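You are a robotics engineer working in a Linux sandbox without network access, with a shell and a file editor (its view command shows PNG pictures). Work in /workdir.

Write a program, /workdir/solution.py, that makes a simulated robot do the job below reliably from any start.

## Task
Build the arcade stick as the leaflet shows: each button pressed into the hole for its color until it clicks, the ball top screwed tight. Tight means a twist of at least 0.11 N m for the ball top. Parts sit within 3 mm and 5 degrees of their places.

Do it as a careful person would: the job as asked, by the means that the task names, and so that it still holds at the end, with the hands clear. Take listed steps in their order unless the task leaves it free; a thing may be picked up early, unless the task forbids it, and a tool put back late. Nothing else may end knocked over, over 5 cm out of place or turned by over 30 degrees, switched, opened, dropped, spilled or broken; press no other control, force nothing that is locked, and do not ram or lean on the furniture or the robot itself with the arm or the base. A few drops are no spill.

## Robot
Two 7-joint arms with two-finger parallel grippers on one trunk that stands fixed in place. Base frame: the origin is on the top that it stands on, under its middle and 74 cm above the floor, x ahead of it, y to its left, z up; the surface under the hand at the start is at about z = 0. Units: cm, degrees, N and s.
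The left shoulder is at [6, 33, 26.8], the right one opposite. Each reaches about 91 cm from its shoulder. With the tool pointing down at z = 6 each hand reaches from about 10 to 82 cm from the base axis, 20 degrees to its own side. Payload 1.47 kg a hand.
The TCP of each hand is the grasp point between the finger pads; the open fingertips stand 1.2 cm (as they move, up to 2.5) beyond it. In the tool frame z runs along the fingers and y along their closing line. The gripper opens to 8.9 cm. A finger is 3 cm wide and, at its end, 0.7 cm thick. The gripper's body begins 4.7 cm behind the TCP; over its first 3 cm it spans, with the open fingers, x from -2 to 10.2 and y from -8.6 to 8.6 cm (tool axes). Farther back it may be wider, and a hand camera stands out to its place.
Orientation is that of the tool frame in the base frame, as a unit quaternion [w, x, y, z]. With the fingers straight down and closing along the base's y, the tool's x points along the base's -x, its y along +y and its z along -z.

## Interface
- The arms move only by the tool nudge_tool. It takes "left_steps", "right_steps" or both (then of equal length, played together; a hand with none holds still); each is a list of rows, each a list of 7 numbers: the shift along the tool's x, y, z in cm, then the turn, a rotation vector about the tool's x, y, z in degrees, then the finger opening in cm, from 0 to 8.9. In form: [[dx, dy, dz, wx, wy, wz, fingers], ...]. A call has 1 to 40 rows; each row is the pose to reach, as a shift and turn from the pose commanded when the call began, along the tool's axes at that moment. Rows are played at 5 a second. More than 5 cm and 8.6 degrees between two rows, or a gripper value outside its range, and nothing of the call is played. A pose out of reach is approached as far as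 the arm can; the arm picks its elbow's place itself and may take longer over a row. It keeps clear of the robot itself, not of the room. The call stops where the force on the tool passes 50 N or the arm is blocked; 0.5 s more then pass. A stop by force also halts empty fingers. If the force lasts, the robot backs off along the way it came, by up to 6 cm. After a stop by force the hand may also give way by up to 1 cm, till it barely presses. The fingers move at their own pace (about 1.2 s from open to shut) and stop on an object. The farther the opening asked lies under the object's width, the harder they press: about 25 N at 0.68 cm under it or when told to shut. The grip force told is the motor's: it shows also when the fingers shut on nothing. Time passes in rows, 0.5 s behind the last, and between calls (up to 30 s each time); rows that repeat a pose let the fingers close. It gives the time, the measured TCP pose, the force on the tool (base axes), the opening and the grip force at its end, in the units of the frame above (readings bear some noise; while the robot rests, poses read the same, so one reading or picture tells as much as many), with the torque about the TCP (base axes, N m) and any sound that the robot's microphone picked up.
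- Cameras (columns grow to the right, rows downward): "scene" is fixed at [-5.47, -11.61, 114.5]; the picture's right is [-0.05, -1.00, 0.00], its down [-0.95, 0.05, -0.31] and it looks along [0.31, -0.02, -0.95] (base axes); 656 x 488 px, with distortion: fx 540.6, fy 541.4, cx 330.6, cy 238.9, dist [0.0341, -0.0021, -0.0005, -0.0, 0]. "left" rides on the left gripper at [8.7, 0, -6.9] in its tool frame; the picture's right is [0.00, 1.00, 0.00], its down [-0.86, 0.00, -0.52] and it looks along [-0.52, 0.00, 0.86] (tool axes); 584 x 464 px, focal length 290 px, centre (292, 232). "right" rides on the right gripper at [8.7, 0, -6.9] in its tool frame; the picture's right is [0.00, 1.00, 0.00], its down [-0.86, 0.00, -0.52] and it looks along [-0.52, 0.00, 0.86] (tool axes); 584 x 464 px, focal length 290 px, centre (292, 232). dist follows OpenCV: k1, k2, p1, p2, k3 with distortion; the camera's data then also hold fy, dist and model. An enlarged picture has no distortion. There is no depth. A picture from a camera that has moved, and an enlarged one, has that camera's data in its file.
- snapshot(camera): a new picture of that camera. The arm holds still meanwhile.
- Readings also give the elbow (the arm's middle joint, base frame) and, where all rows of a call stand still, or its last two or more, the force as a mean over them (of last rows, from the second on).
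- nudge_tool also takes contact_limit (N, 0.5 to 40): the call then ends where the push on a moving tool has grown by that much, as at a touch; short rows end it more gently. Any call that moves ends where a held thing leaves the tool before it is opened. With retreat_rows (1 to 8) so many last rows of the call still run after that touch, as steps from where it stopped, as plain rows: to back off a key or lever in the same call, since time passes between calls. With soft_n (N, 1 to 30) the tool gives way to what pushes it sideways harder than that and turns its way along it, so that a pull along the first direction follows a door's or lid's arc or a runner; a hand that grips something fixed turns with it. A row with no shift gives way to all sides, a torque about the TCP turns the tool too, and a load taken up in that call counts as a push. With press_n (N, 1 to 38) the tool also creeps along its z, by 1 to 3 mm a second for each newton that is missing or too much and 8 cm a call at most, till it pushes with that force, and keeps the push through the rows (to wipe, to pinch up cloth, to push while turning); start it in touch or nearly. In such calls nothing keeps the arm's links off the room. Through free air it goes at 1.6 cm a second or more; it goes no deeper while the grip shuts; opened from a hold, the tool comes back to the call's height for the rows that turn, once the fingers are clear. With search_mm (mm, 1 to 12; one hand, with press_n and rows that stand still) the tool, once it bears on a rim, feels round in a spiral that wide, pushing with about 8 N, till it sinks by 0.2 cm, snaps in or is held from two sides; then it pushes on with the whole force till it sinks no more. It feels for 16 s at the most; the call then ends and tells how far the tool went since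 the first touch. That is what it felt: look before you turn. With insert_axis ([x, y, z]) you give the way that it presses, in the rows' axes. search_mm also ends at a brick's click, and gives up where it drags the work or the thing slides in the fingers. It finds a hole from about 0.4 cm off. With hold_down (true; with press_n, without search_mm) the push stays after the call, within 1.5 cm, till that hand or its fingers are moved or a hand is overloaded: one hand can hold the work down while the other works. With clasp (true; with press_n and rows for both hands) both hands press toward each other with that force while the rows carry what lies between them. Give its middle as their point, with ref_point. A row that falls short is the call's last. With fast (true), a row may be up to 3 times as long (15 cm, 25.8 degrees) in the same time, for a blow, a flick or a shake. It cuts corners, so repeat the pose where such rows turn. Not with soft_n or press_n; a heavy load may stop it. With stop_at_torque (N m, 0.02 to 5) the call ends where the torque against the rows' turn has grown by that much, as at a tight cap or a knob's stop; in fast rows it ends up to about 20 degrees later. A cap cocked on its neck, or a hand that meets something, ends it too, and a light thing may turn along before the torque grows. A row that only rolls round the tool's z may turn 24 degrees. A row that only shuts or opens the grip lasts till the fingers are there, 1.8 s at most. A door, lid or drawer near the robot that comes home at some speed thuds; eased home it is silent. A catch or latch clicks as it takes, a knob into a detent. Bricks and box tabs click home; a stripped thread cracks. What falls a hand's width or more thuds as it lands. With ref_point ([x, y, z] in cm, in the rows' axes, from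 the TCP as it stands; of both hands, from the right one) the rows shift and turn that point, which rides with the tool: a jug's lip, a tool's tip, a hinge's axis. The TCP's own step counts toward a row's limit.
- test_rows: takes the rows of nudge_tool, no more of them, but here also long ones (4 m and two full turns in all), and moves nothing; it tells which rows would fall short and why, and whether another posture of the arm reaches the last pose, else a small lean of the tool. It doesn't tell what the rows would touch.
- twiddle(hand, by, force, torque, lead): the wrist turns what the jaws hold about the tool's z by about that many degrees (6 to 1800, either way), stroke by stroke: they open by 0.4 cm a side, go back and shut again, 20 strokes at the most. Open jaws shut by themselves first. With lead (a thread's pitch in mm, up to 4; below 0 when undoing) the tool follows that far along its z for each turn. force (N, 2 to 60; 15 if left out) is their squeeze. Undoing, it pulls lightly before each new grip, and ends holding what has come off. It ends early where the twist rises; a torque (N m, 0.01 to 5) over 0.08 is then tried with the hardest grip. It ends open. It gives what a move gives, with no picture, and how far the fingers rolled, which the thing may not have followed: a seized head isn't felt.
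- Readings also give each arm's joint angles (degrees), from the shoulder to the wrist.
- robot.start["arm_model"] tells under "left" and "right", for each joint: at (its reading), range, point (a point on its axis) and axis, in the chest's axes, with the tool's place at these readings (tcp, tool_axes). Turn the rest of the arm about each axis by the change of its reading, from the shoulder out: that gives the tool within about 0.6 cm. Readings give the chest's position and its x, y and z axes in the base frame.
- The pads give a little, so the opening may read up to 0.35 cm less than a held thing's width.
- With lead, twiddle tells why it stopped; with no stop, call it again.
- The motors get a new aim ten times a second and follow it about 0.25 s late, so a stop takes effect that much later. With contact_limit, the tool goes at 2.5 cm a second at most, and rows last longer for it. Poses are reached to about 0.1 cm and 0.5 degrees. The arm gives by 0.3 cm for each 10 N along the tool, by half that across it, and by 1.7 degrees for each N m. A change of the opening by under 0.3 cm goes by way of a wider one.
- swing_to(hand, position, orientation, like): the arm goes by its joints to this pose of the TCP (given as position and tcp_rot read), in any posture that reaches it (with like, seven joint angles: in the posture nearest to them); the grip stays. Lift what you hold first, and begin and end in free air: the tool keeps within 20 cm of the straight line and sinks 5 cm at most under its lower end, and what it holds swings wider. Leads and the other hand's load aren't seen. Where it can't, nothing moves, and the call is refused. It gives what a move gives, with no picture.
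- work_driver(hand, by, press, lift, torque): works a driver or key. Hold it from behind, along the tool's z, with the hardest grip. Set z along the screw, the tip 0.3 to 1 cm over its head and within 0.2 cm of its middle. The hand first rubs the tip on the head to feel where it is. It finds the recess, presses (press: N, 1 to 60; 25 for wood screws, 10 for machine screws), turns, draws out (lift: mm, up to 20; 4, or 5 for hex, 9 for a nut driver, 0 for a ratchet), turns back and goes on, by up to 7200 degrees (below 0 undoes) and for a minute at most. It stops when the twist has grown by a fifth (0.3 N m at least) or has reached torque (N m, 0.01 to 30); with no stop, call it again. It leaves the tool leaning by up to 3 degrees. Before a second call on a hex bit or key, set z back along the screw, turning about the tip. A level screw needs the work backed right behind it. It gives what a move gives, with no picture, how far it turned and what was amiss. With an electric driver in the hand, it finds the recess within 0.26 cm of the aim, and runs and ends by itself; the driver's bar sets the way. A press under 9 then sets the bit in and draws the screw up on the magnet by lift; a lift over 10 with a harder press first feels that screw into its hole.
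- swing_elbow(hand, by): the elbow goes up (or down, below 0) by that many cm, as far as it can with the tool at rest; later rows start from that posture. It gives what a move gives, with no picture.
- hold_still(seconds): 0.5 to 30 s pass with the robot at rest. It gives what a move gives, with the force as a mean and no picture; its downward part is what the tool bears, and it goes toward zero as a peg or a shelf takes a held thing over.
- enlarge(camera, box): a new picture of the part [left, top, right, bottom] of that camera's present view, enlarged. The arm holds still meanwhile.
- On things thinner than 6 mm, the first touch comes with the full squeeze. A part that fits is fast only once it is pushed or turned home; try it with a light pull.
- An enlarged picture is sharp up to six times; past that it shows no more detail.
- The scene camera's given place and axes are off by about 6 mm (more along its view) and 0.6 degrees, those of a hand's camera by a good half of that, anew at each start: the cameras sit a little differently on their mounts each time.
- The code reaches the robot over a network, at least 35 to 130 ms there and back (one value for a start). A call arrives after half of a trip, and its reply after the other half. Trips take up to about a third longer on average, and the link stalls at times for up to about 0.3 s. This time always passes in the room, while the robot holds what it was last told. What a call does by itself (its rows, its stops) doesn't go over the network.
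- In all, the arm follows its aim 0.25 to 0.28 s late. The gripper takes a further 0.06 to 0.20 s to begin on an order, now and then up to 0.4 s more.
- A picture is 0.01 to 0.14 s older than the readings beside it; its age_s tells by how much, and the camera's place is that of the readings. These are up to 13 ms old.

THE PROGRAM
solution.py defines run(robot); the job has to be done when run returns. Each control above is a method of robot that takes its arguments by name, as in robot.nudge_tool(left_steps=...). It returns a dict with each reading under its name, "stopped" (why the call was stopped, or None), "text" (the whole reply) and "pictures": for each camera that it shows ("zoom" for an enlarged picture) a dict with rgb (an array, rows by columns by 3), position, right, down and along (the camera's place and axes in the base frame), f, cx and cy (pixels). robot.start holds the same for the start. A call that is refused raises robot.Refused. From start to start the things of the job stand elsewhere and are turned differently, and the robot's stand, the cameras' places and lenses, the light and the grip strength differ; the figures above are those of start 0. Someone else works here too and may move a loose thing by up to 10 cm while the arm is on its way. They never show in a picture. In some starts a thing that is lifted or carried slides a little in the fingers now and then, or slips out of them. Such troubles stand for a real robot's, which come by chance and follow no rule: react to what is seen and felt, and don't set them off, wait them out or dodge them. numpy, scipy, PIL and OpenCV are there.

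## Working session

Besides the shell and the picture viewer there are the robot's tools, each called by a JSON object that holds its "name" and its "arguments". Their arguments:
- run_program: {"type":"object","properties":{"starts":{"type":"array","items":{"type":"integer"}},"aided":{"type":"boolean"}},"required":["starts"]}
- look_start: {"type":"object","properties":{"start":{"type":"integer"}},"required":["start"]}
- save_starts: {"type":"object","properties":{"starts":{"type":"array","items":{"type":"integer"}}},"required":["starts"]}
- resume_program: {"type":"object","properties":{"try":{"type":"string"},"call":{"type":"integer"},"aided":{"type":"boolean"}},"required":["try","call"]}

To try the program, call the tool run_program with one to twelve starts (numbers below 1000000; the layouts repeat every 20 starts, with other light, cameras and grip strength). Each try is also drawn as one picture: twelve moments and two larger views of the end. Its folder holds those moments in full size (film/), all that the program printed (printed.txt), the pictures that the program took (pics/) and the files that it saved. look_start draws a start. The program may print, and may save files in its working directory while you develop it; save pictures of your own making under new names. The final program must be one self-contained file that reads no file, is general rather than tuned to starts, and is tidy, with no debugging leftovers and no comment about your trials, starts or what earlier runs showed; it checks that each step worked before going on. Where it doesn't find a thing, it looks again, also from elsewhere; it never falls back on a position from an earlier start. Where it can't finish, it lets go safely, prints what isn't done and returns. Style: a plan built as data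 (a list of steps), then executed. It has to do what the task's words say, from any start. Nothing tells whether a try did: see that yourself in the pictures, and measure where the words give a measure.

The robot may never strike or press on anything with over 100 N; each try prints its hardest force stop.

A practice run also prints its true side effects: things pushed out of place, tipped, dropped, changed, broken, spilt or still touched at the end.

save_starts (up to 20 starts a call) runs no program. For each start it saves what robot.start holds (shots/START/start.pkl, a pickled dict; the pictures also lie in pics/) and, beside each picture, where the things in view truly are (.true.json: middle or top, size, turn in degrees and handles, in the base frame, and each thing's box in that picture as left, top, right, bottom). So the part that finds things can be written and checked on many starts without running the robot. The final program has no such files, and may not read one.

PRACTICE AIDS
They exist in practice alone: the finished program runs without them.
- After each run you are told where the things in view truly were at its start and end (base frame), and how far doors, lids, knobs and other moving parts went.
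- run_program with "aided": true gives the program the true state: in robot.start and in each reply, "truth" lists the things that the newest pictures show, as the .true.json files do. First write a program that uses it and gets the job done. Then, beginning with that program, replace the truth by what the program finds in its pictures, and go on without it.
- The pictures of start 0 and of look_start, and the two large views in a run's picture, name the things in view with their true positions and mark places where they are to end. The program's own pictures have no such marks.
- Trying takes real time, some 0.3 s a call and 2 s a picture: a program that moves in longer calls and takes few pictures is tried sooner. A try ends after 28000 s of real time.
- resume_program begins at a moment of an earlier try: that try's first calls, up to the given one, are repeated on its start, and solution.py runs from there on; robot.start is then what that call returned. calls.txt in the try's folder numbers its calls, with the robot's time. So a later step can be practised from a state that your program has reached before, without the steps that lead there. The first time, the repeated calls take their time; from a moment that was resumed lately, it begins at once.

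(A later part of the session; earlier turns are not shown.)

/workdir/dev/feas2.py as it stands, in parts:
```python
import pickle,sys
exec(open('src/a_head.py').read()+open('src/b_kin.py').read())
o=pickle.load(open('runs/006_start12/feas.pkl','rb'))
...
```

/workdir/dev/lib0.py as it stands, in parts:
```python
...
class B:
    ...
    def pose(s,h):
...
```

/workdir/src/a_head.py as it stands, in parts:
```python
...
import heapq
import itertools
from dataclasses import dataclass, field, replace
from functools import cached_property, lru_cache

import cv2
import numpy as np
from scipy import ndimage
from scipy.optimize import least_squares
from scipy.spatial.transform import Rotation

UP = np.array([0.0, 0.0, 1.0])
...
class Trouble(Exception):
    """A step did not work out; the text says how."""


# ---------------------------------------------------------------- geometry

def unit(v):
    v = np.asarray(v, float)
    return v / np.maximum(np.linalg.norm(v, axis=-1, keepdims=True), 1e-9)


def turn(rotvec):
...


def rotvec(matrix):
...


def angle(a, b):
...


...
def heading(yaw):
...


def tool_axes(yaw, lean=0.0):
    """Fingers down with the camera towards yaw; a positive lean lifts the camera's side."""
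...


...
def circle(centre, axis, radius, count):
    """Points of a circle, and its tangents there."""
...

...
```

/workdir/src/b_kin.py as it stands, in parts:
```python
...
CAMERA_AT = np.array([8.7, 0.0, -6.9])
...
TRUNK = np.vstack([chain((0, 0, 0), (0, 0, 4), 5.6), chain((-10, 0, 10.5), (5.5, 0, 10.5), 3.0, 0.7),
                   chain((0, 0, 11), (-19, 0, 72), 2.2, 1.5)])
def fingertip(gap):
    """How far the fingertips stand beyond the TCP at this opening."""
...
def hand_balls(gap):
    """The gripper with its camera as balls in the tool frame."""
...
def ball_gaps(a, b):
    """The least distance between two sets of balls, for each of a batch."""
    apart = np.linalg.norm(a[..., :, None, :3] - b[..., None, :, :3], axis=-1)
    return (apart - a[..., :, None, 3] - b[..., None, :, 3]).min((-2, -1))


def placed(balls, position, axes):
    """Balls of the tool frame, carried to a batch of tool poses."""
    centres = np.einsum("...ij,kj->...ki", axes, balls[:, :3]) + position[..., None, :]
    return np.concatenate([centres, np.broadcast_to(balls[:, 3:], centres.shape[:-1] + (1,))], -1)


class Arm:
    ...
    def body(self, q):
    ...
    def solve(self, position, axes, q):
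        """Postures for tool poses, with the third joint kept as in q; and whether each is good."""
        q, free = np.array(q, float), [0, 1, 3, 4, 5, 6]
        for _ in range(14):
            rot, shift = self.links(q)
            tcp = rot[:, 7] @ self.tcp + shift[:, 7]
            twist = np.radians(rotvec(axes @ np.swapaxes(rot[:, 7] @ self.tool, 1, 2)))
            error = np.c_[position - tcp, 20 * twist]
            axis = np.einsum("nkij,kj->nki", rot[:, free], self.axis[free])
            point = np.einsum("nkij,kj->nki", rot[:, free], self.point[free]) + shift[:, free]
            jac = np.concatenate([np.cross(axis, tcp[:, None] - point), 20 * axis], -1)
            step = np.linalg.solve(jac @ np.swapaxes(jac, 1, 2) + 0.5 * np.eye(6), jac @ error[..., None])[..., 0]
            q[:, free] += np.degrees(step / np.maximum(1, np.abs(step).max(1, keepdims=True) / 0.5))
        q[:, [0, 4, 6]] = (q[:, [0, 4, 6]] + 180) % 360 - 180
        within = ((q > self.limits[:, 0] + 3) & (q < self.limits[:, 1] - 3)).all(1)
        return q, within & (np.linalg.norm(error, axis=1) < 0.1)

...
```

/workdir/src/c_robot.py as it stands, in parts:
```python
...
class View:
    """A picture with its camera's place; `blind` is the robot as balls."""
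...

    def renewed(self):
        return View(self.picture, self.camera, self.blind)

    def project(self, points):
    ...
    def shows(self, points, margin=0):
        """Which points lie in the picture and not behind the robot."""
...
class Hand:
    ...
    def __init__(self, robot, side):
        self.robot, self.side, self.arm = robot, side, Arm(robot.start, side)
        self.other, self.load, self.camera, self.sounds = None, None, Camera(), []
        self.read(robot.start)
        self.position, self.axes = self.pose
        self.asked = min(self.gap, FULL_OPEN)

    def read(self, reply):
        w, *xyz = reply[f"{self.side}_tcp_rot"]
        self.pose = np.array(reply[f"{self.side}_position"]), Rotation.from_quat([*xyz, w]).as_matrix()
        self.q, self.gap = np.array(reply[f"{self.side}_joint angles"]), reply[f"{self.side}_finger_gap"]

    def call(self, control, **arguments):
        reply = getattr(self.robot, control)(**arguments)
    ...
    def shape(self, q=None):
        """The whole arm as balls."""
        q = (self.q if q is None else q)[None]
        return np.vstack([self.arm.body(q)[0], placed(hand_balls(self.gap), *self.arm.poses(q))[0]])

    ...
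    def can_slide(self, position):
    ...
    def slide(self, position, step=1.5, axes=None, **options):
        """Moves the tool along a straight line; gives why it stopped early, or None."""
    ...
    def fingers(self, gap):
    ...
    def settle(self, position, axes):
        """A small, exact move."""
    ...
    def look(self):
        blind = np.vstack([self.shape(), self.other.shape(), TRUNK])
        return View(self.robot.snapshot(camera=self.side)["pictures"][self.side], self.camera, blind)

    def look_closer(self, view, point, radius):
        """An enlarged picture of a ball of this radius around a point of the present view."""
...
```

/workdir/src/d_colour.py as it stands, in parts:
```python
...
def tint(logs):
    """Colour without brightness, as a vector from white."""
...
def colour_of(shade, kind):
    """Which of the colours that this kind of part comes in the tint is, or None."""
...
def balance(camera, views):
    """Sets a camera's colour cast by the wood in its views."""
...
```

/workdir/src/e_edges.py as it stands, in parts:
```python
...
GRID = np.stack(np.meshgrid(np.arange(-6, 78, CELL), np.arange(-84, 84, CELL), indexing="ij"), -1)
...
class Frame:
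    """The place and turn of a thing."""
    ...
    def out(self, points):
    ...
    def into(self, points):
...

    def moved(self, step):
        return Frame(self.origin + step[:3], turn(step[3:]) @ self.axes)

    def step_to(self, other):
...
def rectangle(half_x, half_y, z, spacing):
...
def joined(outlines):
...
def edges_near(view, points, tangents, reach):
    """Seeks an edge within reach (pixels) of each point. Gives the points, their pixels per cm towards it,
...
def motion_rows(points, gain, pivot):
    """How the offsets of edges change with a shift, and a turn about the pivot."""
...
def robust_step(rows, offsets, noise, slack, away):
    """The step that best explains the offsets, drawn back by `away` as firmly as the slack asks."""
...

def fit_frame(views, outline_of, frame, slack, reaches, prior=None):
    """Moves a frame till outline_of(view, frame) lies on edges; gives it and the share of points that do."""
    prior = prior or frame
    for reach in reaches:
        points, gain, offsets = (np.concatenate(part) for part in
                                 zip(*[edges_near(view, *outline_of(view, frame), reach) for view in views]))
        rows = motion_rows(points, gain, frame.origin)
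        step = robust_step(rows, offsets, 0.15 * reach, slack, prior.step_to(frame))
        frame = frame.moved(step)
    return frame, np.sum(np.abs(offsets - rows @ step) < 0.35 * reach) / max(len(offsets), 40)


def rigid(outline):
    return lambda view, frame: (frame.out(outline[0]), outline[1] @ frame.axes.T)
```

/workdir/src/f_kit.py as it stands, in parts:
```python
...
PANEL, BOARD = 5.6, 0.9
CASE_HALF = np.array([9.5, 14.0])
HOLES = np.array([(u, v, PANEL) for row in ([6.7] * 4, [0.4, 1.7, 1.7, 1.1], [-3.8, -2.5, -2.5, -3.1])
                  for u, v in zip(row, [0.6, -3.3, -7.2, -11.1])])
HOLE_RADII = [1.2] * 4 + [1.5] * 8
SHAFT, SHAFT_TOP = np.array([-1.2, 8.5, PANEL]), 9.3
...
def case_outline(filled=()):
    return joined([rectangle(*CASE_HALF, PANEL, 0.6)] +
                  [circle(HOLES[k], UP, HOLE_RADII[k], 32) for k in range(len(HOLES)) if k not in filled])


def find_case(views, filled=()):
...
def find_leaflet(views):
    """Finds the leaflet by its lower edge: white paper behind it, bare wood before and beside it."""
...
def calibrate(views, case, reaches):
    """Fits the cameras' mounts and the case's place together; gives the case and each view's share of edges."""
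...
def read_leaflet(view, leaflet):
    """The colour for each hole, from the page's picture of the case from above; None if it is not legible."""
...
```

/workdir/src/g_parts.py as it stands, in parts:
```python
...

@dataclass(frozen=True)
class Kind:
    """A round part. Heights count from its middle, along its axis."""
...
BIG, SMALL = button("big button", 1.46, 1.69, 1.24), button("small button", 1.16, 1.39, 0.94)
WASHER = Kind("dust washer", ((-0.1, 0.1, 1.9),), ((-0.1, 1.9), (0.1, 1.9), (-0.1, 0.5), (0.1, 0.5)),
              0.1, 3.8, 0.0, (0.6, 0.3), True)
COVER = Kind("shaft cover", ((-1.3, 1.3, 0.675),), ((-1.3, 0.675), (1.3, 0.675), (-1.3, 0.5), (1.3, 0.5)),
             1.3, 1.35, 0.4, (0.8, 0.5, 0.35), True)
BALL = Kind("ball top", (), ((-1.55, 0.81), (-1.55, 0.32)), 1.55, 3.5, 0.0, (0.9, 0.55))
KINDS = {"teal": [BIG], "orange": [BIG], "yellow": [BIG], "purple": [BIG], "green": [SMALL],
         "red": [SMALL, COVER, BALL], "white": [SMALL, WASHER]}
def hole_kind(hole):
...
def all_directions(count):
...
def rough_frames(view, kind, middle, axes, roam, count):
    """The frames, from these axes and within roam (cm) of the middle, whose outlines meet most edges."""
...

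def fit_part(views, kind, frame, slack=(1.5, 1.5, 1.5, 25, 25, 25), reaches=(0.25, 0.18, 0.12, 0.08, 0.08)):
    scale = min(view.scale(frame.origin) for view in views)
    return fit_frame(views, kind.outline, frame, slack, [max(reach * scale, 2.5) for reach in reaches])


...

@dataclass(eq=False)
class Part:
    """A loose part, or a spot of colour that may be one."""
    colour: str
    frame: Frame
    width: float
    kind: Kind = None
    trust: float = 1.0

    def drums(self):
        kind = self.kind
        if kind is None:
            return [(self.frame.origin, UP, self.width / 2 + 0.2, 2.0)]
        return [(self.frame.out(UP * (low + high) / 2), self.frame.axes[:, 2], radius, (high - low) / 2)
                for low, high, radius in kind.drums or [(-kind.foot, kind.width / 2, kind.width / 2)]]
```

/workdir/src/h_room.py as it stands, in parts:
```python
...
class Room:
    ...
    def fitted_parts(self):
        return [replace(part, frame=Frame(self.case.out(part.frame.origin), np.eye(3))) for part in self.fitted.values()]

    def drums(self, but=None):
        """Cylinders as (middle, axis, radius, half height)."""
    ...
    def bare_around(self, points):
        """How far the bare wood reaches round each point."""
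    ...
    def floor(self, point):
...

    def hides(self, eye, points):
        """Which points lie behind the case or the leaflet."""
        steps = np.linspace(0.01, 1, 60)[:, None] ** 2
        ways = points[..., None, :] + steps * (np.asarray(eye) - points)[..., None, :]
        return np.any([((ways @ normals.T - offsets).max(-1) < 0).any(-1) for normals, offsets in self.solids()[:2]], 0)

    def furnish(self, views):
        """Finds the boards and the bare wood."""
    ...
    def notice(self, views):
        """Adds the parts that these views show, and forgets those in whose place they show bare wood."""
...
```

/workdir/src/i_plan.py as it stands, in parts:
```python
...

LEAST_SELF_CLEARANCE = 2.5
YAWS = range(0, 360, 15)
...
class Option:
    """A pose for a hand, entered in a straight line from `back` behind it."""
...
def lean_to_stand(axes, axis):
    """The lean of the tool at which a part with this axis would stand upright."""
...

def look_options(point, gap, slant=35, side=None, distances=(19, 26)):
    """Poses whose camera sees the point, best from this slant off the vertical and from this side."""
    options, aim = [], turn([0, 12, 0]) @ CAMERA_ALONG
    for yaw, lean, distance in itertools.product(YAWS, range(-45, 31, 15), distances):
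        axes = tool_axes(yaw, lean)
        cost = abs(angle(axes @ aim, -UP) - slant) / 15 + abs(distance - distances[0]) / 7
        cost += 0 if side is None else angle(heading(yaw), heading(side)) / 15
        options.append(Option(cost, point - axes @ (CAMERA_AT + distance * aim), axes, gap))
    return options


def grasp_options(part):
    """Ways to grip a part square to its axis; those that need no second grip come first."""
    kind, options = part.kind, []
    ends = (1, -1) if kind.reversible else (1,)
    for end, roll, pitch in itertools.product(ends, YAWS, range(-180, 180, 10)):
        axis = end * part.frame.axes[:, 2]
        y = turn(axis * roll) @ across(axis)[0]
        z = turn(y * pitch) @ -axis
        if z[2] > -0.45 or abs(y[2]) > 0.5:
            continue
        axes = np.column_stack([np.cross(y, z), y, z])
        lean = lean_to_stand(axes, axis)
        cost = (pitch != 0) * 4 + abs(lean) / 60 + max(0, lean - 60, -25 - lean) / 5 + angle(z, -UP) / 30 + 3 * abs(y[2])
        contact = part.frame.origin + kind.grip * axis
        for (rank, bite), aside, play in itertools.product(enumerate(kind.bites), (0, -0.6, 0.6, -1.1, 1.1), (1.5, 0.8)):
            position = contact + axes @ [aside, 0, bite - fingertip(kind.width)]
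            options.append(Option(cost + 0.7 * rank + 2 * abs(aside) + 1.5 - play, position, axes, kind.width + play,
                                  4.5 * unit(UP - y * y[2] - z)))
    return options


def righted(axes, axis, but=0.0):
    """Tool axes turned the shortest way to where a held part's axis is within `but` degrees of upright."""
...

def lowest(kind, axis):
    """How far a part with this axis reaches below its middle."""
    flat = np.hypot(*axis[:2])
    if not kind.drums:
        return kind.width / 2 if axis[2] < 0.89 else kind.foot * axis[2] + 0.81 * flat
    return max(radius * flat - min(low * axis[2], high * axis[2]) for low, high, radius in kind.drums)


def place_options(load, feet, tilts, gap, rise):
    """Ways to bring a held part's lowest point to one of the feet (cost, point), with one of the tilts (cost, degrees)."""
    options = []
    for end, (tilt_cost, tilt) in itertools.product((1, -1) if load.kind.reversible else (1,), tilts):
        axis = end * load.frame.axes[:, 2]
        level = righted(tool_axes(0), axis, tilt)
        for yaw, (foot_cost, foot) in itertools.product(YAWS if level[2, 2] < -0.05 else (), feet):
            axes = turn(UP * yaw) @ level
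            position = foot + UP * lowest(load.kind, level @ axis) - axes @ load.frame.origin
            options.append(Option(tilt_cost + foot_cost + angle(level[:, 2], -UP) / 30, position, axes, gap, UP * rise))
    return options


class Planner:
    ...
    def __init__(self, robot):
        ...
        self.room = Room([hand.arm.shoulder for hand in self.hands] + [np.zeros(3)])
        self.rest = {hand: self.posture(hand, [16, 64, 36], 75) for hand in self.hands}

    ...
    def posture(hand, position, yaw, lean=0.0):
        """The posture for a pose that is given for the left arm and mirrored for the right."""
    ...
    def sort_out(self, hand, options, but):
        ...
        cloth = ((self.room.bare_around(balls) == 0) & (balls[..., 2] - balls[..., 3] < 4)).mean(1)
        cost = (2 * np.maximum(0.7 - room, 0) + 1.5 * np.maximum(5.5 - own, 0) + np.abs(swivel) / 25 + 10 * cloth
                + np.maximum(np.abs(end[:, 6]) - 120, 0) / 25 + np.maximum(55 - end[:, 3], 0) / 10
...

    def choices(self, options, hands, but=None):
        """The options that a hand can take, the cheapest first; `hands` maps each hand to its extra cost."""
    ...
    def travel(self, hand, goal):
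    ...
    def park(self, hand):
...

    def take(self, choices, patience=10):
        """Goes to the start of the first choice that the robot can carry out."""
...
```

```bash
cd /workdir; python3 - <<'E'
s=open('src/e_edges.py').read()
a=s.index("def fit_frame"); b=s.index("def rigid")
s=s[:a]+'''def fit_frame(views, outline_of, frame, slack, reaches, along=np.eye(3)):
    """Moves a frame till outline_of(view, frame) lies on edges; gives it and the share of points that do.
    The slack tells how far it may shift along, and turn about, each of the axes `along`."""
    prior, basis = frame, np.kron(np.eye(2), along)
    for reach in reaches:
        points, gain, offsets = (np.concatenate(part) for part in
                                 zip(*[edges_near(view, *outline_of(view, frame), reach) for view in views]))
        rows = motion_rows(points, gain, frame.origin) @ basis
        step = robust_step(rows, offsets, 0.15 * reach, slack, prior.step_to(frame) @ basis)
        frame = frame.moved(basis @ step)
    return frame, np.sum(np.abs(offsets - rows @ step) < 0.35 * reach) / max(len(offsets), 40)


'''+s[b:]
s=s.replace('''    def moved(self, step):''','''    def carry(self, inner):
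        return Frame(self.out(inner.origin), self.axes @ inner.axes)

    def hold(self, outer):
        return Frame(self.into(outer.origin), self.axes.T @ outer.axes)

    def moved(self, step):''')
open('src/e_edges.py','w').write(s)

s=open('src/g_parts.py').read()
a=s.index("def fit_part"); b=s.index("@dataclass(eq=False)")
s=s[:a]+'''def fit_part(views, kind, frame, slack=(1.5, 1.5, 1.5, 25, 25, 25), along=np.eye(3)):
    scale = min(view.scale(frame.origin) for view in views)
    reaches = [max(reach * scale, 2.5) for reach in (0.25, 0.18, 0.12, 0.08, 0.08)]
    return fit_frame(views, kind.outline, frame, slack, reaches, along)


def lowest(kind, axis):
    """How far a part with this axis reaches below its middle."""
    flat = np.hypot(*axis[:2])
    if not kind.drums:
        return kind.width / 2 if axis[2] < 0.89 else kind.foot * axis[2] + kind.rims[0][1] * flat
    return max(radius * flat - min(low * axis[2], high * axis[2]) for low, high, radius in kind.drums)


def shade_of(view, kind, frame):
    """The tint of a part in a view."""
    pixels = view.project(kind.outline(view, frame)[0])
    inner = (pixels + pixels.mean(0)) / 2
    return np.median(tint(view.pick(view.logs, np.vstack([inner, (pixels + inner) / 2]))), 0)


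def recognise(view, kinds, middle, axes=all_directions(400)):
    """The kind and frame of the part near this point, and the share of its outline that is seen."""
    fits = [(kind, *fit_part([view], kind, frame)) for kind in kinds
            for frame in rough_frames(view, kind, middle, axes, 1.0, 4)]
    fits = [(kind, frame, share) for kind, frame, share in fits
            if frame.origin[2] - lowest(kind, frame.axes[:, 2]) > -0.5 and np.linalg.norm(frame.origin - middle) < 3.5]
    return max(fits, key=lambda fit: fit[2], default=(None, None, 0.0))


'''+s[b:]
s=s.replace("0.1, 3.8, 0.0, (0.6, 0.3), True)","0.1, 3.8, 0.0, (0.6, 0.3, 0.05), True)")
open('src/g_parts.py','w').write(s)

s=open('src/i_plan.py').read()
a=s.index("def lowest"); b=s.index("def place_options")
s=s[:a]+s[b:]
s=s.replace("LEAST_SELF_CLEARANCE = 2.5","LEAST_SELF_CLEARANCE = 2.2")
s=s.replace("cost = (pitch != 0) * 4 + abs(lean) / 60","cost = (abs(lean) > straight_enough(kind)) * 3 + abs(lean) / 40")
s=s.replace("def look_options(",'''def straight_enough(kind):
    """How far a part may lean in the hand and still be fitted without a second grip."""
    return 5 if kind is BALL else 16


def look_options(''')
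s=s.replace("1.5 * np.maximum(5.5 - own, 0)","2 * np.maximum(4.2 - own, 0)")
s=s.replace('''        self.rest = {''','''        self.shunned = []
        self.rest = {''')
a=s.index("    def take(")
s=s[:a]+'''    def shuns(self, option):
        return any(option.hand is other.hand and np.linalg.norm(option.position - other.position) < 0.9
                   and np.linalg.norm(rotvec(option.axes @ other.axes.T)) < 18 for other in self.shunned)

    def take(self, choices, patience=12):
        """Goes to the start of the first choice that the robot can carry out."""
        for option in itertools.islice(itertools.filterfalse(self.shuns, choices), patience):
            hand = option.hand
            self.park(hand.other)
            if hand.load is None and abs(hand.asked - option.gap) > 0.05:
                hand.fingers(option.gap)
            if self.travel(hand, option.q) and (not option.back.any() or hand.can_slide(option.position)):
                return option
            self.shunned.append(option)
        raise Trouble("no pose for it is in reach")

    def sights(self, point, hands, radius=1.5, **wishes):
        """Poses from which a camera has a free view of a ball round this point."""
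        for option in self.choices(look_options(point, **wishes), hands):
            hand, eye = option.hand, option.position + option.axes @ CAMERA_AT
            rim = circle(point, unit(eye - point), radius, 8)[0]
            rays = np.linspace(rim, eye, 25)[:-1].reshape(-1, 3)
            robot = np.vstack([hand.arm.body(option.q[None])[0], hand.other.shape(self.rest[hand.other]), TRUNK])
            free = ball_gaps(np.c_[rays, np.zeros(len(rays))], robot) > 0.3
            if free and not self.room.hides(eye, rim).any():
                yield option
'''
s=s.replace("def look_options(point, gap, slant=35, side=None, distances=(19, 26)):","def look_options(point, slant=35, side=None, distances=(19, 26)):")
s=s.replace("point - axes @ (CAMERA_AT + distance * aim), axes, gap))","point - axes @ (CAMERA_AT + distance * aim), axes, BIG.width + 1.5))")
open('src/i_plan.py','w').write(s)

s=open('src/b_kin.py').read()
s=s.replace("for _ in range(14):","for _ in range(14):").replace('''            axis = np.einsum("nkij,kj->nki", rot[:, free], self.axis[free])''','''            if np.abs(error).max() < 1e-3:
                break
            axis = np.einsum("nkij,kj->nki", rot[:, free], self.axis[free])''')
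s=s.replace('''    apart = np.linalg.norm(a[..., :, None, :3] - b[..., None, :, :3], axis=-1)
''','''    squares = (a[..., :3] ** 2).sum(-1)[..., :, None] + (b[..., :3] ** 2).sum(-1)[..., None, :]
    apart = np.sqrt(np.maximum(squares - 2 * a[..., :3] @ np.swapaxes(b[..., :3], -1, -2), 0))
''')
s=s.replace('''np.einsum("...ij,kj->...ki", axes, balls[:, :3])''','''balls[:, :3] @ np.swapaxes(axes, -1, -2)''')
s=s.replace("placed(hand_balls(self.gap)","placed(hand_balls(round(self.gap, 1))")
open('src/b_kin.py','w').write(s)

s=open('src/f_kit.py').read()
s=s.replace('''    return joined([rectangle(*CASE_HALF, PANEL, 0.6)] +
                  [circle(HOLES[k], UP, HOLE_RADII[k], 32) for k in range(len(HOLES)) if k not in filled])
''','''    return joined([rectangle(*CASE_HALF, PANEL, 0.6)] +
                  [circle(HOLES[k], UP, HOLE_RADII[k], 32) for k in range(len(HOLES)) if k not in filled])
''')
open('src/f_kit.py','w').write(s)
s=open('src/h_room.py').read()
s=s.replace("replace(part, frame=Frame(self.case.out(part.frame.origin), np.eye(3)))","replace(part, frame=self.case.carry(part.frame))")
s=s.replace('''    def hides(self''','''    def resting_places(self, near):
        """Level, bare places with their costs, the best ones near a point."""
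        others = np.array([drum[0][:2] for drum in self.drums()])
        places = []
        for x, y in GRID[::8, ::8].reshape(-1, 2):
            point = np.array([x, y, 0.0])
            space = min(self.bare_around(point), np.linalg.norm(others - point[:2], axis=1).min() - 1.5)
            from_robot = min(np.linalg.norm((point - base)[:2]) for base in self.bases)
            if space > 3.5 and from_robot > 18 and len({self.floor(p) for p in circle(point, UP, 3.2, 8)[0]}) == 1:
                cost = np.linalg.norm(point - near) / 20 + max(7 - space, 0) / 2 + max(25 - from_robot, 0) / 4
                places.append((cost, point + UP * self.floor(point)))
        best = []
        for cost, point in sorted(places, key=lambda place: place[0]):
            if len(best) < 10 and all(np.linalg.norm(point - other) > 6 for _, other in best):
                best.append((cost, point))
        return best

    def hides(self''')
open('src/h_room.py','w').write(s)
E
cat > src/j_job.py <<'E'


# ---------------------------------------------------------------- the job

# Camera place, yaw and lean for the left hand; the right hand takes their mirror images.
SURVEYS = [[((27, 14, 52), 180, 8), ((30, 46, 52), 90, 15), ((36, 27, 52), 0, 12), ((22, 4, 52), -60, 10)],
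           [((22, 30, 50), 170, 0), ((42, 50, 50), 40, 10), ((48, 14, 50), -20, 10), ((18, 2, 48), -130, 5)]]
SEEN = 0.6              # the share of an outline that must lie on edges
SQUEEZE = 0.8           # how far under a part's width the fingers are told to go
BUTTON_TOP = PANEL + 0.8
BALL_TORQUE = 0.16
ATTEMPTS = 8


@dataclass(frozen=True)
class Step:
    """One part to be fitted: where its foot enters, how deep it is led, and where its middle ends, on the case."""
    text: str
    kind: Kind
    colour: str
    entry: np.ndarray
    depths: tuple
    seat: np.ndarray
    finish: Callable
    hole: int = None


class Job(Planner):
    """Sees the parts and fits them."""

    # ---- getting to know the table

    def survey(self, poses):
        views = []
        for hand in self.hands:
            self.park(hand.other)
            for place, yaw, lean in poses:
                if self.travel(hand, self.posture(hand, place - tool_axes(yaw, lean) @ CAMERA_AT, yaw, lean)):
                    views.append(hand.look())
        return views

    def get_ready(self):
        """Finds the kit, checks the cameras against the case, and gives the leaflet's colour for each hole."""
        for hand in self.hands:
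            hand.slide(np.r_[hand.position[:2], 42], step=4)
        for poses in SURVEYS * 2:
            views = self.survey(poses)
            for hand in self.hands:
                balance(hand.camera, [view.renewed() for view in views if view.camera is hand.camera])
            case, shares = calibrate(views, find_case([view.renewed() for view in views])[0], (6, 5, 4, 3, 2, 2))
            views = [view.renewed() for view in views]
            leaflet, score = find_leaflet(views)
            readings = [tuple(reading) for view in views for reading in [read_leaflet(view, leaflet)] if reading]
            if np.median(shares) > 0.8 and score > 0.5 and readings:
                break
        else:
            raise Trouble("the case or the leaflet is not to be seen")
        self.room.case, self.room.leaflet = case, leaflet
        self.room.furnish(views)
        self.room.notice(views)
        for hand, side in itertools.product(self.hands[::-1], (-120, 0, 120)):
            self.take(self.sights(case.out(UP * PANEL), {hand: 0}, slant=20, side=side, distances=(17, 22)))
            views.append(hand.look())
        self.room.case, shares = calibrate(views, case, (8, 5, 3, 2, 2))
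        note("ready", self.room.case.origin, np.round(shares, 2), *[hand.camera.mount for hand in self.hands])
        return statistics.mode(readings)

    def look_round(self, round_):
        """Looks the whole table over again."""
        views = self.survey(SURVEYS[round_ % len(SURVEYS)])
        case, share = find_case(views, self.filled())
        leaflet, score = find_leaflet(views)
        if share > SEEN:
            self.room.case = case
        if score > 0.5:
            self.room.leaflet = leaflet
        self.room.furnish(views)
        self.room.notice(views)

    def filled(self):
        return [step.hole for step in self.room.fitted]

    def case_in(self, view):
        """The case as this view shows it."""
        buttons = [part for step, part in self.room.fitted.items() if step.hole is not None]
        bare = rigid(case_outline(self.filled()))

        def outline(view, frame):
            points, tangents = joined([bare(view, frame)] + [b.kind.outline(view, frame.carry(b.frame)) for b in buttons])
            above = frame.into(points)[:, 2] > PANEL - 0.1
            return points[above], tangents[above]

        case, share = fit_frame([view], outline, self.room.case, (0.5, 0.5, 0.05, 1e-3, 1e-3, 1), (10, 6, 4, 2.5, 2.5))
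        note("  case", case.origin - self.room.case.origin, round(share, 2))
        if share < SEEN - 0.1:
            raise Moved("the case is not where it was")
        if np.linalg.norm((case.origin - self.room.case.origin)[:2]) > 0.3:
            self.room.case = Frame(case.origin * [1, 1, 0], case.axes)
        return case

    # ---- finding a part

    def examine(self, part, hands):
        """Takes a close look at a spot; tells whether a part is there."""
        hand = self.take(self.sights(part.frame.origin, hands)).hand
        part.kind, part.trust = None, min(part.trust, 0.5)
        view = hand.look()
        self.room.notice([view])
        if part not in self.room.parts:
            return False
        close = hand.look_closer(view, part.frame.origin, 3.2)
        kind, frame, share = recognise(close, KINDS[part.colour], part.frame.origin)
        colour = colour_of(shade_of(close, kind, frame), kind) if share > SEEN else None
        note("  examine", part.colour, part.frame.origin, kind and kind.name, colour, round(share, 2), frame=frame, view=close)
        if colour is None:
            part.doubts += 1
            return False
        part.kind, part.frame, part.colour, part.trust = kind, settled(kind, frame), colour, 3.0
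        self.room.parts = [other for other in self.room.parts
                           if other is part or np.linalg.norm(other.frame.origin - frame.origin) > kind.width / 2]
        return True

    def find(self, step, hands):
        """A loose part for this step, just seen from close by."""
        def unlikeliness(part):
            misfit = 0 if part.kind else abs(part.width - max(step.kind.width - 0.1, 1.7)) + 0.3
            return misfit + 3 - part.trust + 2 * part.doubts + (part.frame.origin[2] > PANEL)

        for round_ in range(3):
            if round_:
                self.look_round(round_)
            tried = []
            while len(tried) < 5:
                likely = [part for part in self.room.parts if part.colour == step.colour
                          and part.kind in (None, step.kind) and tried.count(part) < 2 and part.doubts < 4]
                part = min(likely, key=unlikeliness, default=None)
                if part is None:
                    break
                tried.append(part)
                try:
                    if self.examine(part, hands) and (part.kind, part.colour) == (step.kind, step.colour):
                        return part
                except Trouble:
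                    part.doubts += 1
        raise Missing("it is not to be found")

    def look_again(self, hand, part):
        """How far the part is from where it was seen, as the hand above it sees it."""
        view, middle = hand.look(), part.frame.origin
        rim = circle(middle, unit(view.position - middle), 1.0, 8)[0]
        if view.shows(rim).mean() < 0.6 or self.room.hides(view.position, rim).mean() > 0.4:
            return np.zeros(3)
        close = hand.look_closer(view, middle, 3.0)
        frame, share = fit_part([close], part.kind, rough_frames(close, part.kind, middle, [part.frame.axes[:, 2]], 0.6, 1)[0],
                                (1, 1, 1, 1e-3, 1e-3, 1e-3) if part.kind is BALL else (1, 1, 1, 5, 5, 5))
        note("  again", frame.origin - middle, round(share, 2), frame=frame, view=close)
        if share < SEEN - 0.1 or np.linalg.norm(frame.origin - middle) > 0.9:
            self.room.notice([view])
            raise Trouble("it has moved")
        return frame.origin - middle

    # ---- picking up and putting down

    def pick(self, part, hands):
        option = self.take(self.choices(grasp_options(part), hands, but=part))
        hand, kind = option.hand, part.kind
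        shift = self.look_again(hand, part)
        goal = option.position + shift
        hand.settle(goal + option.back, option.axes)
        hand.slide(goal, step=0.45, contact_limit=5)
        note("  pick", hand.side, round(option.cost, 1), "lean", round(lean_to_stand(option.axes, UP)), hand.pose[0] - goal, hand.q)
        if np.linalg.norm(hand.position - goal) > 0.3:
            self.shunned.append(option)
            hand.slide(goal + option.back)
            raise Trouble("the fingers met something on their way to it")
        hand.fingers(kind.width - SQUEEZE)
        held = Frame(*hand.pose).hold(Frame(part.frame.origin + shift, part.frame.axes))
        held.origin[1] = 0
        if kind.reversible and held.axes[2, 2] > 0:
            held = Frame(held.origin, held.axes * [1, -1, -1])
        if not hand.grips(kind):
            self.shunned.append(option)
            hand.fingers(option.gap)
            hand.slide(goal + option.back)
            raise Trouble("the fingers did not close on it")
        hand.load = replace(part, frame=held)
        self.room.parts.remove(part)
        hand.slide(goal + option.back, step=1.0)
        return hand

    def load_in(self, hand, view):
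        """Measures how the part sits in the fingers."""
        load, tool = hand.load, Frame(*hand.pose)
        expected = tool.carry(load.frame)
        close = hand.look_closer(view, expected.origin, 3.0).renewed(blind=np.zeros((0, 4)))
        pitches = [0] if load.kind is BALL else range(-60, 61, 5)
        axes = [turn(tool.axes[:, 1] * pitch) @ expected.axes[:, 2] for pitch in pitches]
        slack = (1, 0.05, 1, 1e-3, 1e-3, 1e-3) if load.kind is BALL else (1, 0.05, 1, 1, 10, 1)
        frame, share = max((fit_part([close], load.kind, frame, slack, tool.axes)
                            for frame in rough_frames(close, load.kind, expected.origin, axes, 1.2, 3)), key=lambda fit: fit[1])
        note("  load", tool.hold(frame).origin - load.frame.origin, round(lean_to_stand(tool.axes, frame.axes[:, 2]), 1),
             round(share, 2), hand.gap, frame=frame, view=close)
        if share > SEEN - 0.15:
            load.frame = tool.hold(frame)

    def pose_for(self, hand, foot, tilt=0.0):
        """The tool's pose, near the present one, that holds the part's lowest point at the foot."""
        load = hand.load
        axis = load.frame.axes[:, 2]
        if load.kind.reversible and (hand.axes @ axis)[2] < 0:
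            axis = -axis
        axes = righted(hand.axes, axis, tilt)
        return foot + UP * lowest(load.kind, axes @ axis) - axes @ load.frame.origin, axes

    def let_go(self, hand, rise):
        load, hand.load = hand.load, None
        frame = Frame(*hand.pose).carry(load.frame)
        hand.fingers(load.kind.width + 0.9)
        hand.slide(hand.position + rise * UP, step=1.0)
        return replace(load, frame=frame)

    def put_down(self, hand, near):
        """Stands the held part on a free place, as upright as the hand can."""
        kind = hand.load.kind
        topples = 12 if kind in (COVER, BALL) else 22
        tilts = [(tilt / 8 + 6 * (tilt > topples), tilt) for tilt in (0, 6, 12, 22, 45, 70, 95, 130)]
        options = place_options(hand.load, self.room.resting_places(near), tilts, kind.width + 0.9, 3.0)
        option = self.take(self.choices(options, {hand: 0}))
        foot = option.position + option.axes @ hand.load.frame.origin
        foot[2], tilt = self.room.floor(foot), angle(option.axes @ hand.load.frame.axes[:, 2], UP)
        tilt = min(tilt, 180 - tilt) if kind.reversible else tilt
        self.load_in(hand, hand.look())
        position, axes = self.pose_for(hand, foot, tilt)
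        if np.linalg.norm(rotvec(axes @ option.axes.T)) > 8:
            raise Trouble("it has turned in the fingers")
        hand.settle(position + 1.2 * UP, axes)
        hand.slide(position - 0.3 * UP, step=0.12, contact_limit=2.5)
        note("  down", foot, round(tilt), "lean", round(lean_to_stand(axes, UP)), hand.pose[0] - position)
        self.room.parts.append(self.let_go(hand, 4.0))

    # ---- fitting

    def fitting_options(self, step, load):
        case, rise = self.room.case, 4.2 if step.hole is not None else 2.5
        options = []
        for rank, depth in enumerate(step.depths):
            feet = [(rank, case.out(step.entry) - depth * UP)]
            options += place_options(load, feet, [(0, 0)], load.kind.width + 0.9, rise + depth)
        for option in options:
            option.cost += np.linalg.norm(case.into(option.position + option.axes @ CAMERA_AT)[:2] - (0, -3)) / 8
        return options

    def handicaps(self, step):
        """For each hand, the cost of having to hand the part over."""
        load = Part(step.colour, Frame(UP * (fingertip(step.kind.width) - step.kind.bites[0] + step.kind.grip),
                                       tool_axes(0)), step.kind.width, step.kind)
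        options = self.fitting_options(step, load)
        best = {hand: next(self.choices(options, {hand: 0}), None) for hand in self.hands}
        return {hand: min(option.cost / 3, 6) if option else 8 for hand, option in best.items()}

    def lead_in(self, hand, step, option):
        """Lines the held part up with its place by sight and lowers it; gives the case as last seen."""
        depth = self.room.case.out(step.entry)[2] - (option.position + option.axes @ hand.load.frame.origin)[2] + step.kind.foot
        for _ in range(6):
            view = hand.look()
            case = self.case_in(view)
            self.load_in(hand, view)
            position, axes = self.pose_for(hand, case.out(step.entry))
            if np.linalg.norm(rotvec(axes @ option.axes.T)) > 12 or np.linalg.norm(position - option.position - depth * UP) > 1.2:
                raise Trouble("it has shifted in the fingers")
            hover = position + (1.0 if step.hole is not None else 0.6) * UP
            lined_up = np.linalg.norm(hover - hand.pose[0]) < 0.3 and np.linalg.norm(rotvec(axes @ hand.axes.T)) < 3
            hand.settle(hover, axes)
            if lined_up:
                hand.slide(position - depth * UP, step=0.12, contact_limit=4)
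                reached = position[2] - hand.pose[0][2]
                note("  lead", round(depth, 2), round(reached, 2), hand.pose[0] - position, hand.q)
                if reached > min(0.35, depth - 0.25):
                    return case
                hand.slide(hover)
        self.shunned.append(option)
        raise Trouble("it does not go in")

    def press_home(self, hand, step, case):
        """Lets the button sink into its hole and presses it till it clicks."""
        loose = self.let_go(hand, 2.0)
        seated = case.out(step.entry) + UP * (BUTTON_TOP - PANEL + fingertip(0))
        options = [Option(angle(heading(yaw), hand.axes[:, 0]) / 30, seated, tool_axes(yaw), 0.0, 2.4 * UP) for yaw in YAWS]
        hand = self.take(self.choices(options, {hand: 0, hand.other: 3})).hand
        for push in (0.4, 0.8):
            hand.slide(seated - push * UP, step=0.25, contact_limit=40 * push + 6)
            proud, force = hand.pose[0][2] - seated[2], hand.force[2]
            hand.slide(seated + 2.4 * UP)
            clicked = any("snap" in sound or "click" in sound for each in self.hands for sound in each.sounds)
            note("  press", round(proud, 2), force, clicked, [s for s in hand.sounds if s])
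            if abs(proud) < 0.2 and (clicked or push > 0.5):
                return
        self.room.parts.append(replace(loose, kind=None))
        raise Trouble("it did not click home")

    def slip_on(self, hand, step, case):
        """Lets the part slide down the shaft."""
        self.let_go(hand, 4.0)
        self.check_seat(hand, step)

    def screw_on(self, hand, step, case):
        hand.load = None
        for _ in range(8):
            reply = hand.call("twiddle", hand=hand.side, by=1080, force=15, torque=BALL_TORQUE, lead=1.0)
            note("  twiddle", reply["stopped"], hand.pose[0], reply.get("fingers rolled"), reply.get("heard"))
            if reply["stopped"]:
                break
        hand.asked = hand.gap
        hand.slide(hand.position + 4 * UP)
        self.check_seat(hand, step)

    def check_seat(self, hand, step):
        seat = self.room.case.out(step.seat)
        hand = self.take(self.sights(seat + 0.5 * UP, {hand: 0, hand.other: 3}, radius=0.3, slant=45)).hand
        view = hand.look()
        seat = self.case_in(view).out(step.seat)
        close = hand.look_closer(view, seat + UP, 3.5)
        frame, share = max((fit_part([close], step.kind, Frame(seat + rise * UP, np.eye(3)), (0.03, 0.03, 1, 1, 1, 1e-3))
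                            for rise in np.arange(0, 4, 0.2)), key=lambda fit: fit[1])
        note("  seat", frame.origin - seat, round(share, 2), frame=frame, view=close)

    def fit(self, step):
        """One attempt at a step; tells whether it is done or the part was only put down for a better grip."""
        hand = next((hand for hand in self.hands if hand.load), None)
        if hand is None:
            hands = self.handicaps(step)
            hand = self.pick(self.find(step, hands), hands)
        straight = angle(hand.load.frame.axes[:, 2], -UP) < straight_enough(step.kind)
        options = list(self.choices(self.fitting_options(step, hand.load), {hand: 0})) if straight else []
        if not [option for option in options if not self.shuns(option)]:
            self.put_down(hand, self.room.case.out(step.entry))
            return False
        option = self.take(options)
        for each in self.hands:
            each.sounds.clear()
        step.finish(self, hand, step, self.lead_in(hand, step, option))
        self.room.fitted[step] = Part(step.colour, Frame(step.seat, np.eye(3)), step.kind.width, step.kind)
        return True

    def carry_out(self, step):
        self.shunned.clear()
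        reason = "it could not be brought into a grip that fits it"
        for attempt in range(ATTEMPTS):
            try:
                if self.fit(step):
                    return
            except Missing:
                raise
            except Moved as trouble:
                note("  !", trouble)
                reason = trouble
                self.look_round(attempt)
            except Trouble as trouble:
                note("  !", trouble)
                reason = trouble
        raise Trouble(reason)


def settled(kind, frame):
    """A frame that is nearly upright, made quite so."""
    axis = frame.axes[:, 2]
    upright = angle(axis, UP) < 7 or kind is BALL or (kind.reversible and angle(axis, -UP) < 7)
    return Frame(frame.origin, np.eye(3)) if upright else frame


def make_plan(colours):
    """The leaflet's steps: the buttons row by row, then washer, cover and ball top."""
    tip = np.r_[SHAFT[:2], SHAFT_TOP]
    plan = [Step(f"{colour} {hole_kind(hole).name} in hole {hole + 1}", hole_kind(hole), colour, HOLES[hole],
                 (0.9, 0.7, 0.5), HOLES[hole] - 0.6 * UP, Job.press_home, hole) for hole, colour in enumerate(colours)]
    return plan + [Step("dust washer on the shaft", WASHER, "white", tip, (2.8, 1.5), SHAFT + 0.1 * UP, Job.slip_on),
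                   Step("shaft cover on the shaft", COVER, "red", tip, (3.0, 2.0), SHAFT + 1.5 * UP, Job.slip_on),
                   Step("ball top screwed tight", BALL, "red", tip, (0.35,), SHAFT + 4.3 * UP, Job.screw_on)]


def run(robot):
    job = Job(robot)
    plan = make_plan(job.get_ready())
    for step in plan:
        note(step.text)
        try:
            job.carry_out(step)
        except Trouble as trouble:
            print(f"Not done: {step.text}: {trouble}")
    for hand in job.hands:
        job.park(hand)
E
python3 - <<'E'
s=open('src/a_head.py').read()
s=s.replace("import itertools\n","import itertools\nimport statistics\n").replace("from functools import cached_property, lru_cache\n","from functools import cached_property, lru_cache\nfrom typing import Callable\n").replace("from scipy.optimize import least_squares\n","")
s=s.replace('''    """A step did not work out; the text says how."""
''','''    """A step did not work out; the text says how."""


class Moved(Trouble):
    """The case has left its place."""


class Missing(Trouble):
    """A part is nowhere to be seen."""
''')
open('src/a_head.py','w').write(s)
s=open('src/j_job.py').read()
s=s.replace("@dataclass(frozen=True)\nclass Step","@dataclass(eq=False)\nclass Step")
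open('src/j_job.py','w').write(s)
s=open('src/g_parts.py').read()
s=s.replace("    trust: float = 1.0\n","    trust: float = 1.0\n    doubts: int = 0\n")
open('src/g_parts.py','w').write(s)
s=open('src/c_robot.py').read()
s=s.replace('''    def renewed(self):
        return View(self.picture, self.camera, self.blind)''','''    def renewed(self, blind=None):
        return View(self.picture, self.camera, self.blind if blind is None else blind)''')
s=s.replace('''reply[f"{self.side}_finger_gap"]
''','''reply[f"{self.side}_finger_gap"]
        self.force = np.array(reply[f"{self.side}_contact_force"])
''')
s=s.replace('''            self.position, self.axes = self.pose
        return reply
''','''            self.position, self.axes = self.pose
        if self.load and not self.grips(self.load.kind):
            self.lost, self.load = Frame(*self.pose).out(self.load.frame.origin), None
            raise Trouble("it slipped out of the fingers")
        return reply

    def grips(self, kind):
        return abs(self.gap - kind.width) < 0.45 and self.gap > self.asked + 0.25
''')
s=s.replace('''        blind = np.vstack([self.shape(), self.other.shape(), TRUNK])
''','''        held = [np.r_[Frame(*self.pose).out(self.load.frame.origin), 2.0]] if self.load else []
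        blind = np.vstack([self.shape(), self.other.shape(), TRUNK, *held])
''')
s=s.replace("placed(hand_balls(self.gap)","placed(hand_balls(round(self.gap, 1))")
open('src/c_robot.py','w').write(s)
E
cat > dev/hooks.py <<'E'


# ---- DEV HOOKS
import pickle, time, traceback
np.set_printoptions(precision=2, suppress=True, linewidth=250)
DEV = dict(truth=[], t=0, n=0, log=open('log.txt', 'w'), calls=0, t0=time.time())
def note(*a, frame=None, view=None):
    extra = ''
    if frame is not None:
        T = [t for t in DEV['truth'] if 'centre' in t and 'board' not in t['name']]
        t = min(T, key=lambda t: np.linalg.norm(frame.origin - t['centre']), default=None)
        extra = f"tilt {angle(frame.axes[:, 2], UP):.0f}" + (f" ERR {frame.origin - t['centre']} {t['name']} T{t['tilt']}" if t else '')
    if view is not None:
        DEV['n'] += 1; extra += f" #{DEV['n']}"
        pickle.dump(dict(pic=view.picture, cam=view.camera.__dict__, blind=view.blind, truth=DEV['truth'], frame=frame and frame.__dict__, tag=a[0].strip(), a=[str(x) for x in a]), open(f"v{DEV['n']:03d}.pkl", 'wb'))
    print(f"{DEV['t']:.0f}/{DEV['calls']}", *a, extra, file=DEV['log'], flush=True)
class Spy:
    def __init__(s, r): s.r = r; s.start = r.start; s.Refused = r.Refused
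    def __getattr__(s, name):
        def f(**k):
            DEV['calls'] += 1
            try: r = getattr(s.r, name)(**k)
            except s.r.Refused as e: note('    refused', name, str(e)[:90]); raise
            DEV['t'] = r.get('time', DEV['t'])
            if name == 'snapshot': DEV['truth'] = r.get('truth', [])
            if name == 'test_rows' and 'fall short' in r['text']: note('    test', r['text'][:150])
            st = r.get('stopped')
            if st and 'contact_limit' not in k or r.get('heard'): note('    call', name, st, r.get('heard'))
            return r
        return f
_run = run
def run(robot):
    try: _run(Spy(robot))
    except Exception: note(traceback.format_exc()); print(traceback.format_exc()[-600:])
    note('END real', round(time.time() - DEV['t0']), 'cpu', round(time.process_time()))
E
cat > dev/build.sh <<'E'
cd /workdir; cat src/*.py dev/hooks.py "$@" > solution.py; python3 -m pyflakes solution.py 2>/dev/null | grep -v -e redefinition; python3 -c "import solution"
E
sh dev/build.sh; time python3 dev/t4.py 11 18
```

```text
11 big button [ 17.7 -40.9   1.4] 0 right c4.6 lean -20 stand -20 x-0.0 own6.4 [-33. -34.   0. 172.  -1.  62.  -2.] 1 4.4 0.0
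11 big button [ 10.3 -41.6   1.4] 0 right c6.2 lean -30 stand -30 x-0.0 own4.2 [-61. -30.   0. 171.  -1.  69.  -1.] 1 5.4 0.0
11 small button [15.8  5.5  1.4] 0 left c1.2 lean 0 stand 0 x0.0 own5.1 [ 70. -19.   0. 164.  -0.  36. 100.] 3 0.7 0.1
11 small button [11.7 25.9  1.4] 0 right c7.0 lean -30 stand -30 x0.0 own4.2 [ 75.  29.   0. 107.  44.  44.  73.] 2 4.7 0.1
18 big button [9.6 3.4 1.4] 0 left c9.6 lean -20 stand -20 x-0.6 own2.6 [ 74. -24.   0. 171.  39.  29.  85.] 2 9.3 0.0
18 small button [15.9 36.3  1.4] 0 left c7.3 lean -30 stand -30 x-0.0 own4.9 [-17. -28.   0. 170.  -1.  68.  -1.] 1 6.2 0.0
18 small button [44.7 44.7  1.3] 83 left c10.1 lean -23 stand 60 x1.1 own13.1 [-22.  -2.   0. 152.  49.  24.  83.] 1 0.2 0.0
real	0m48.220s
user	1m7.583s
sys	0m2.703s
```

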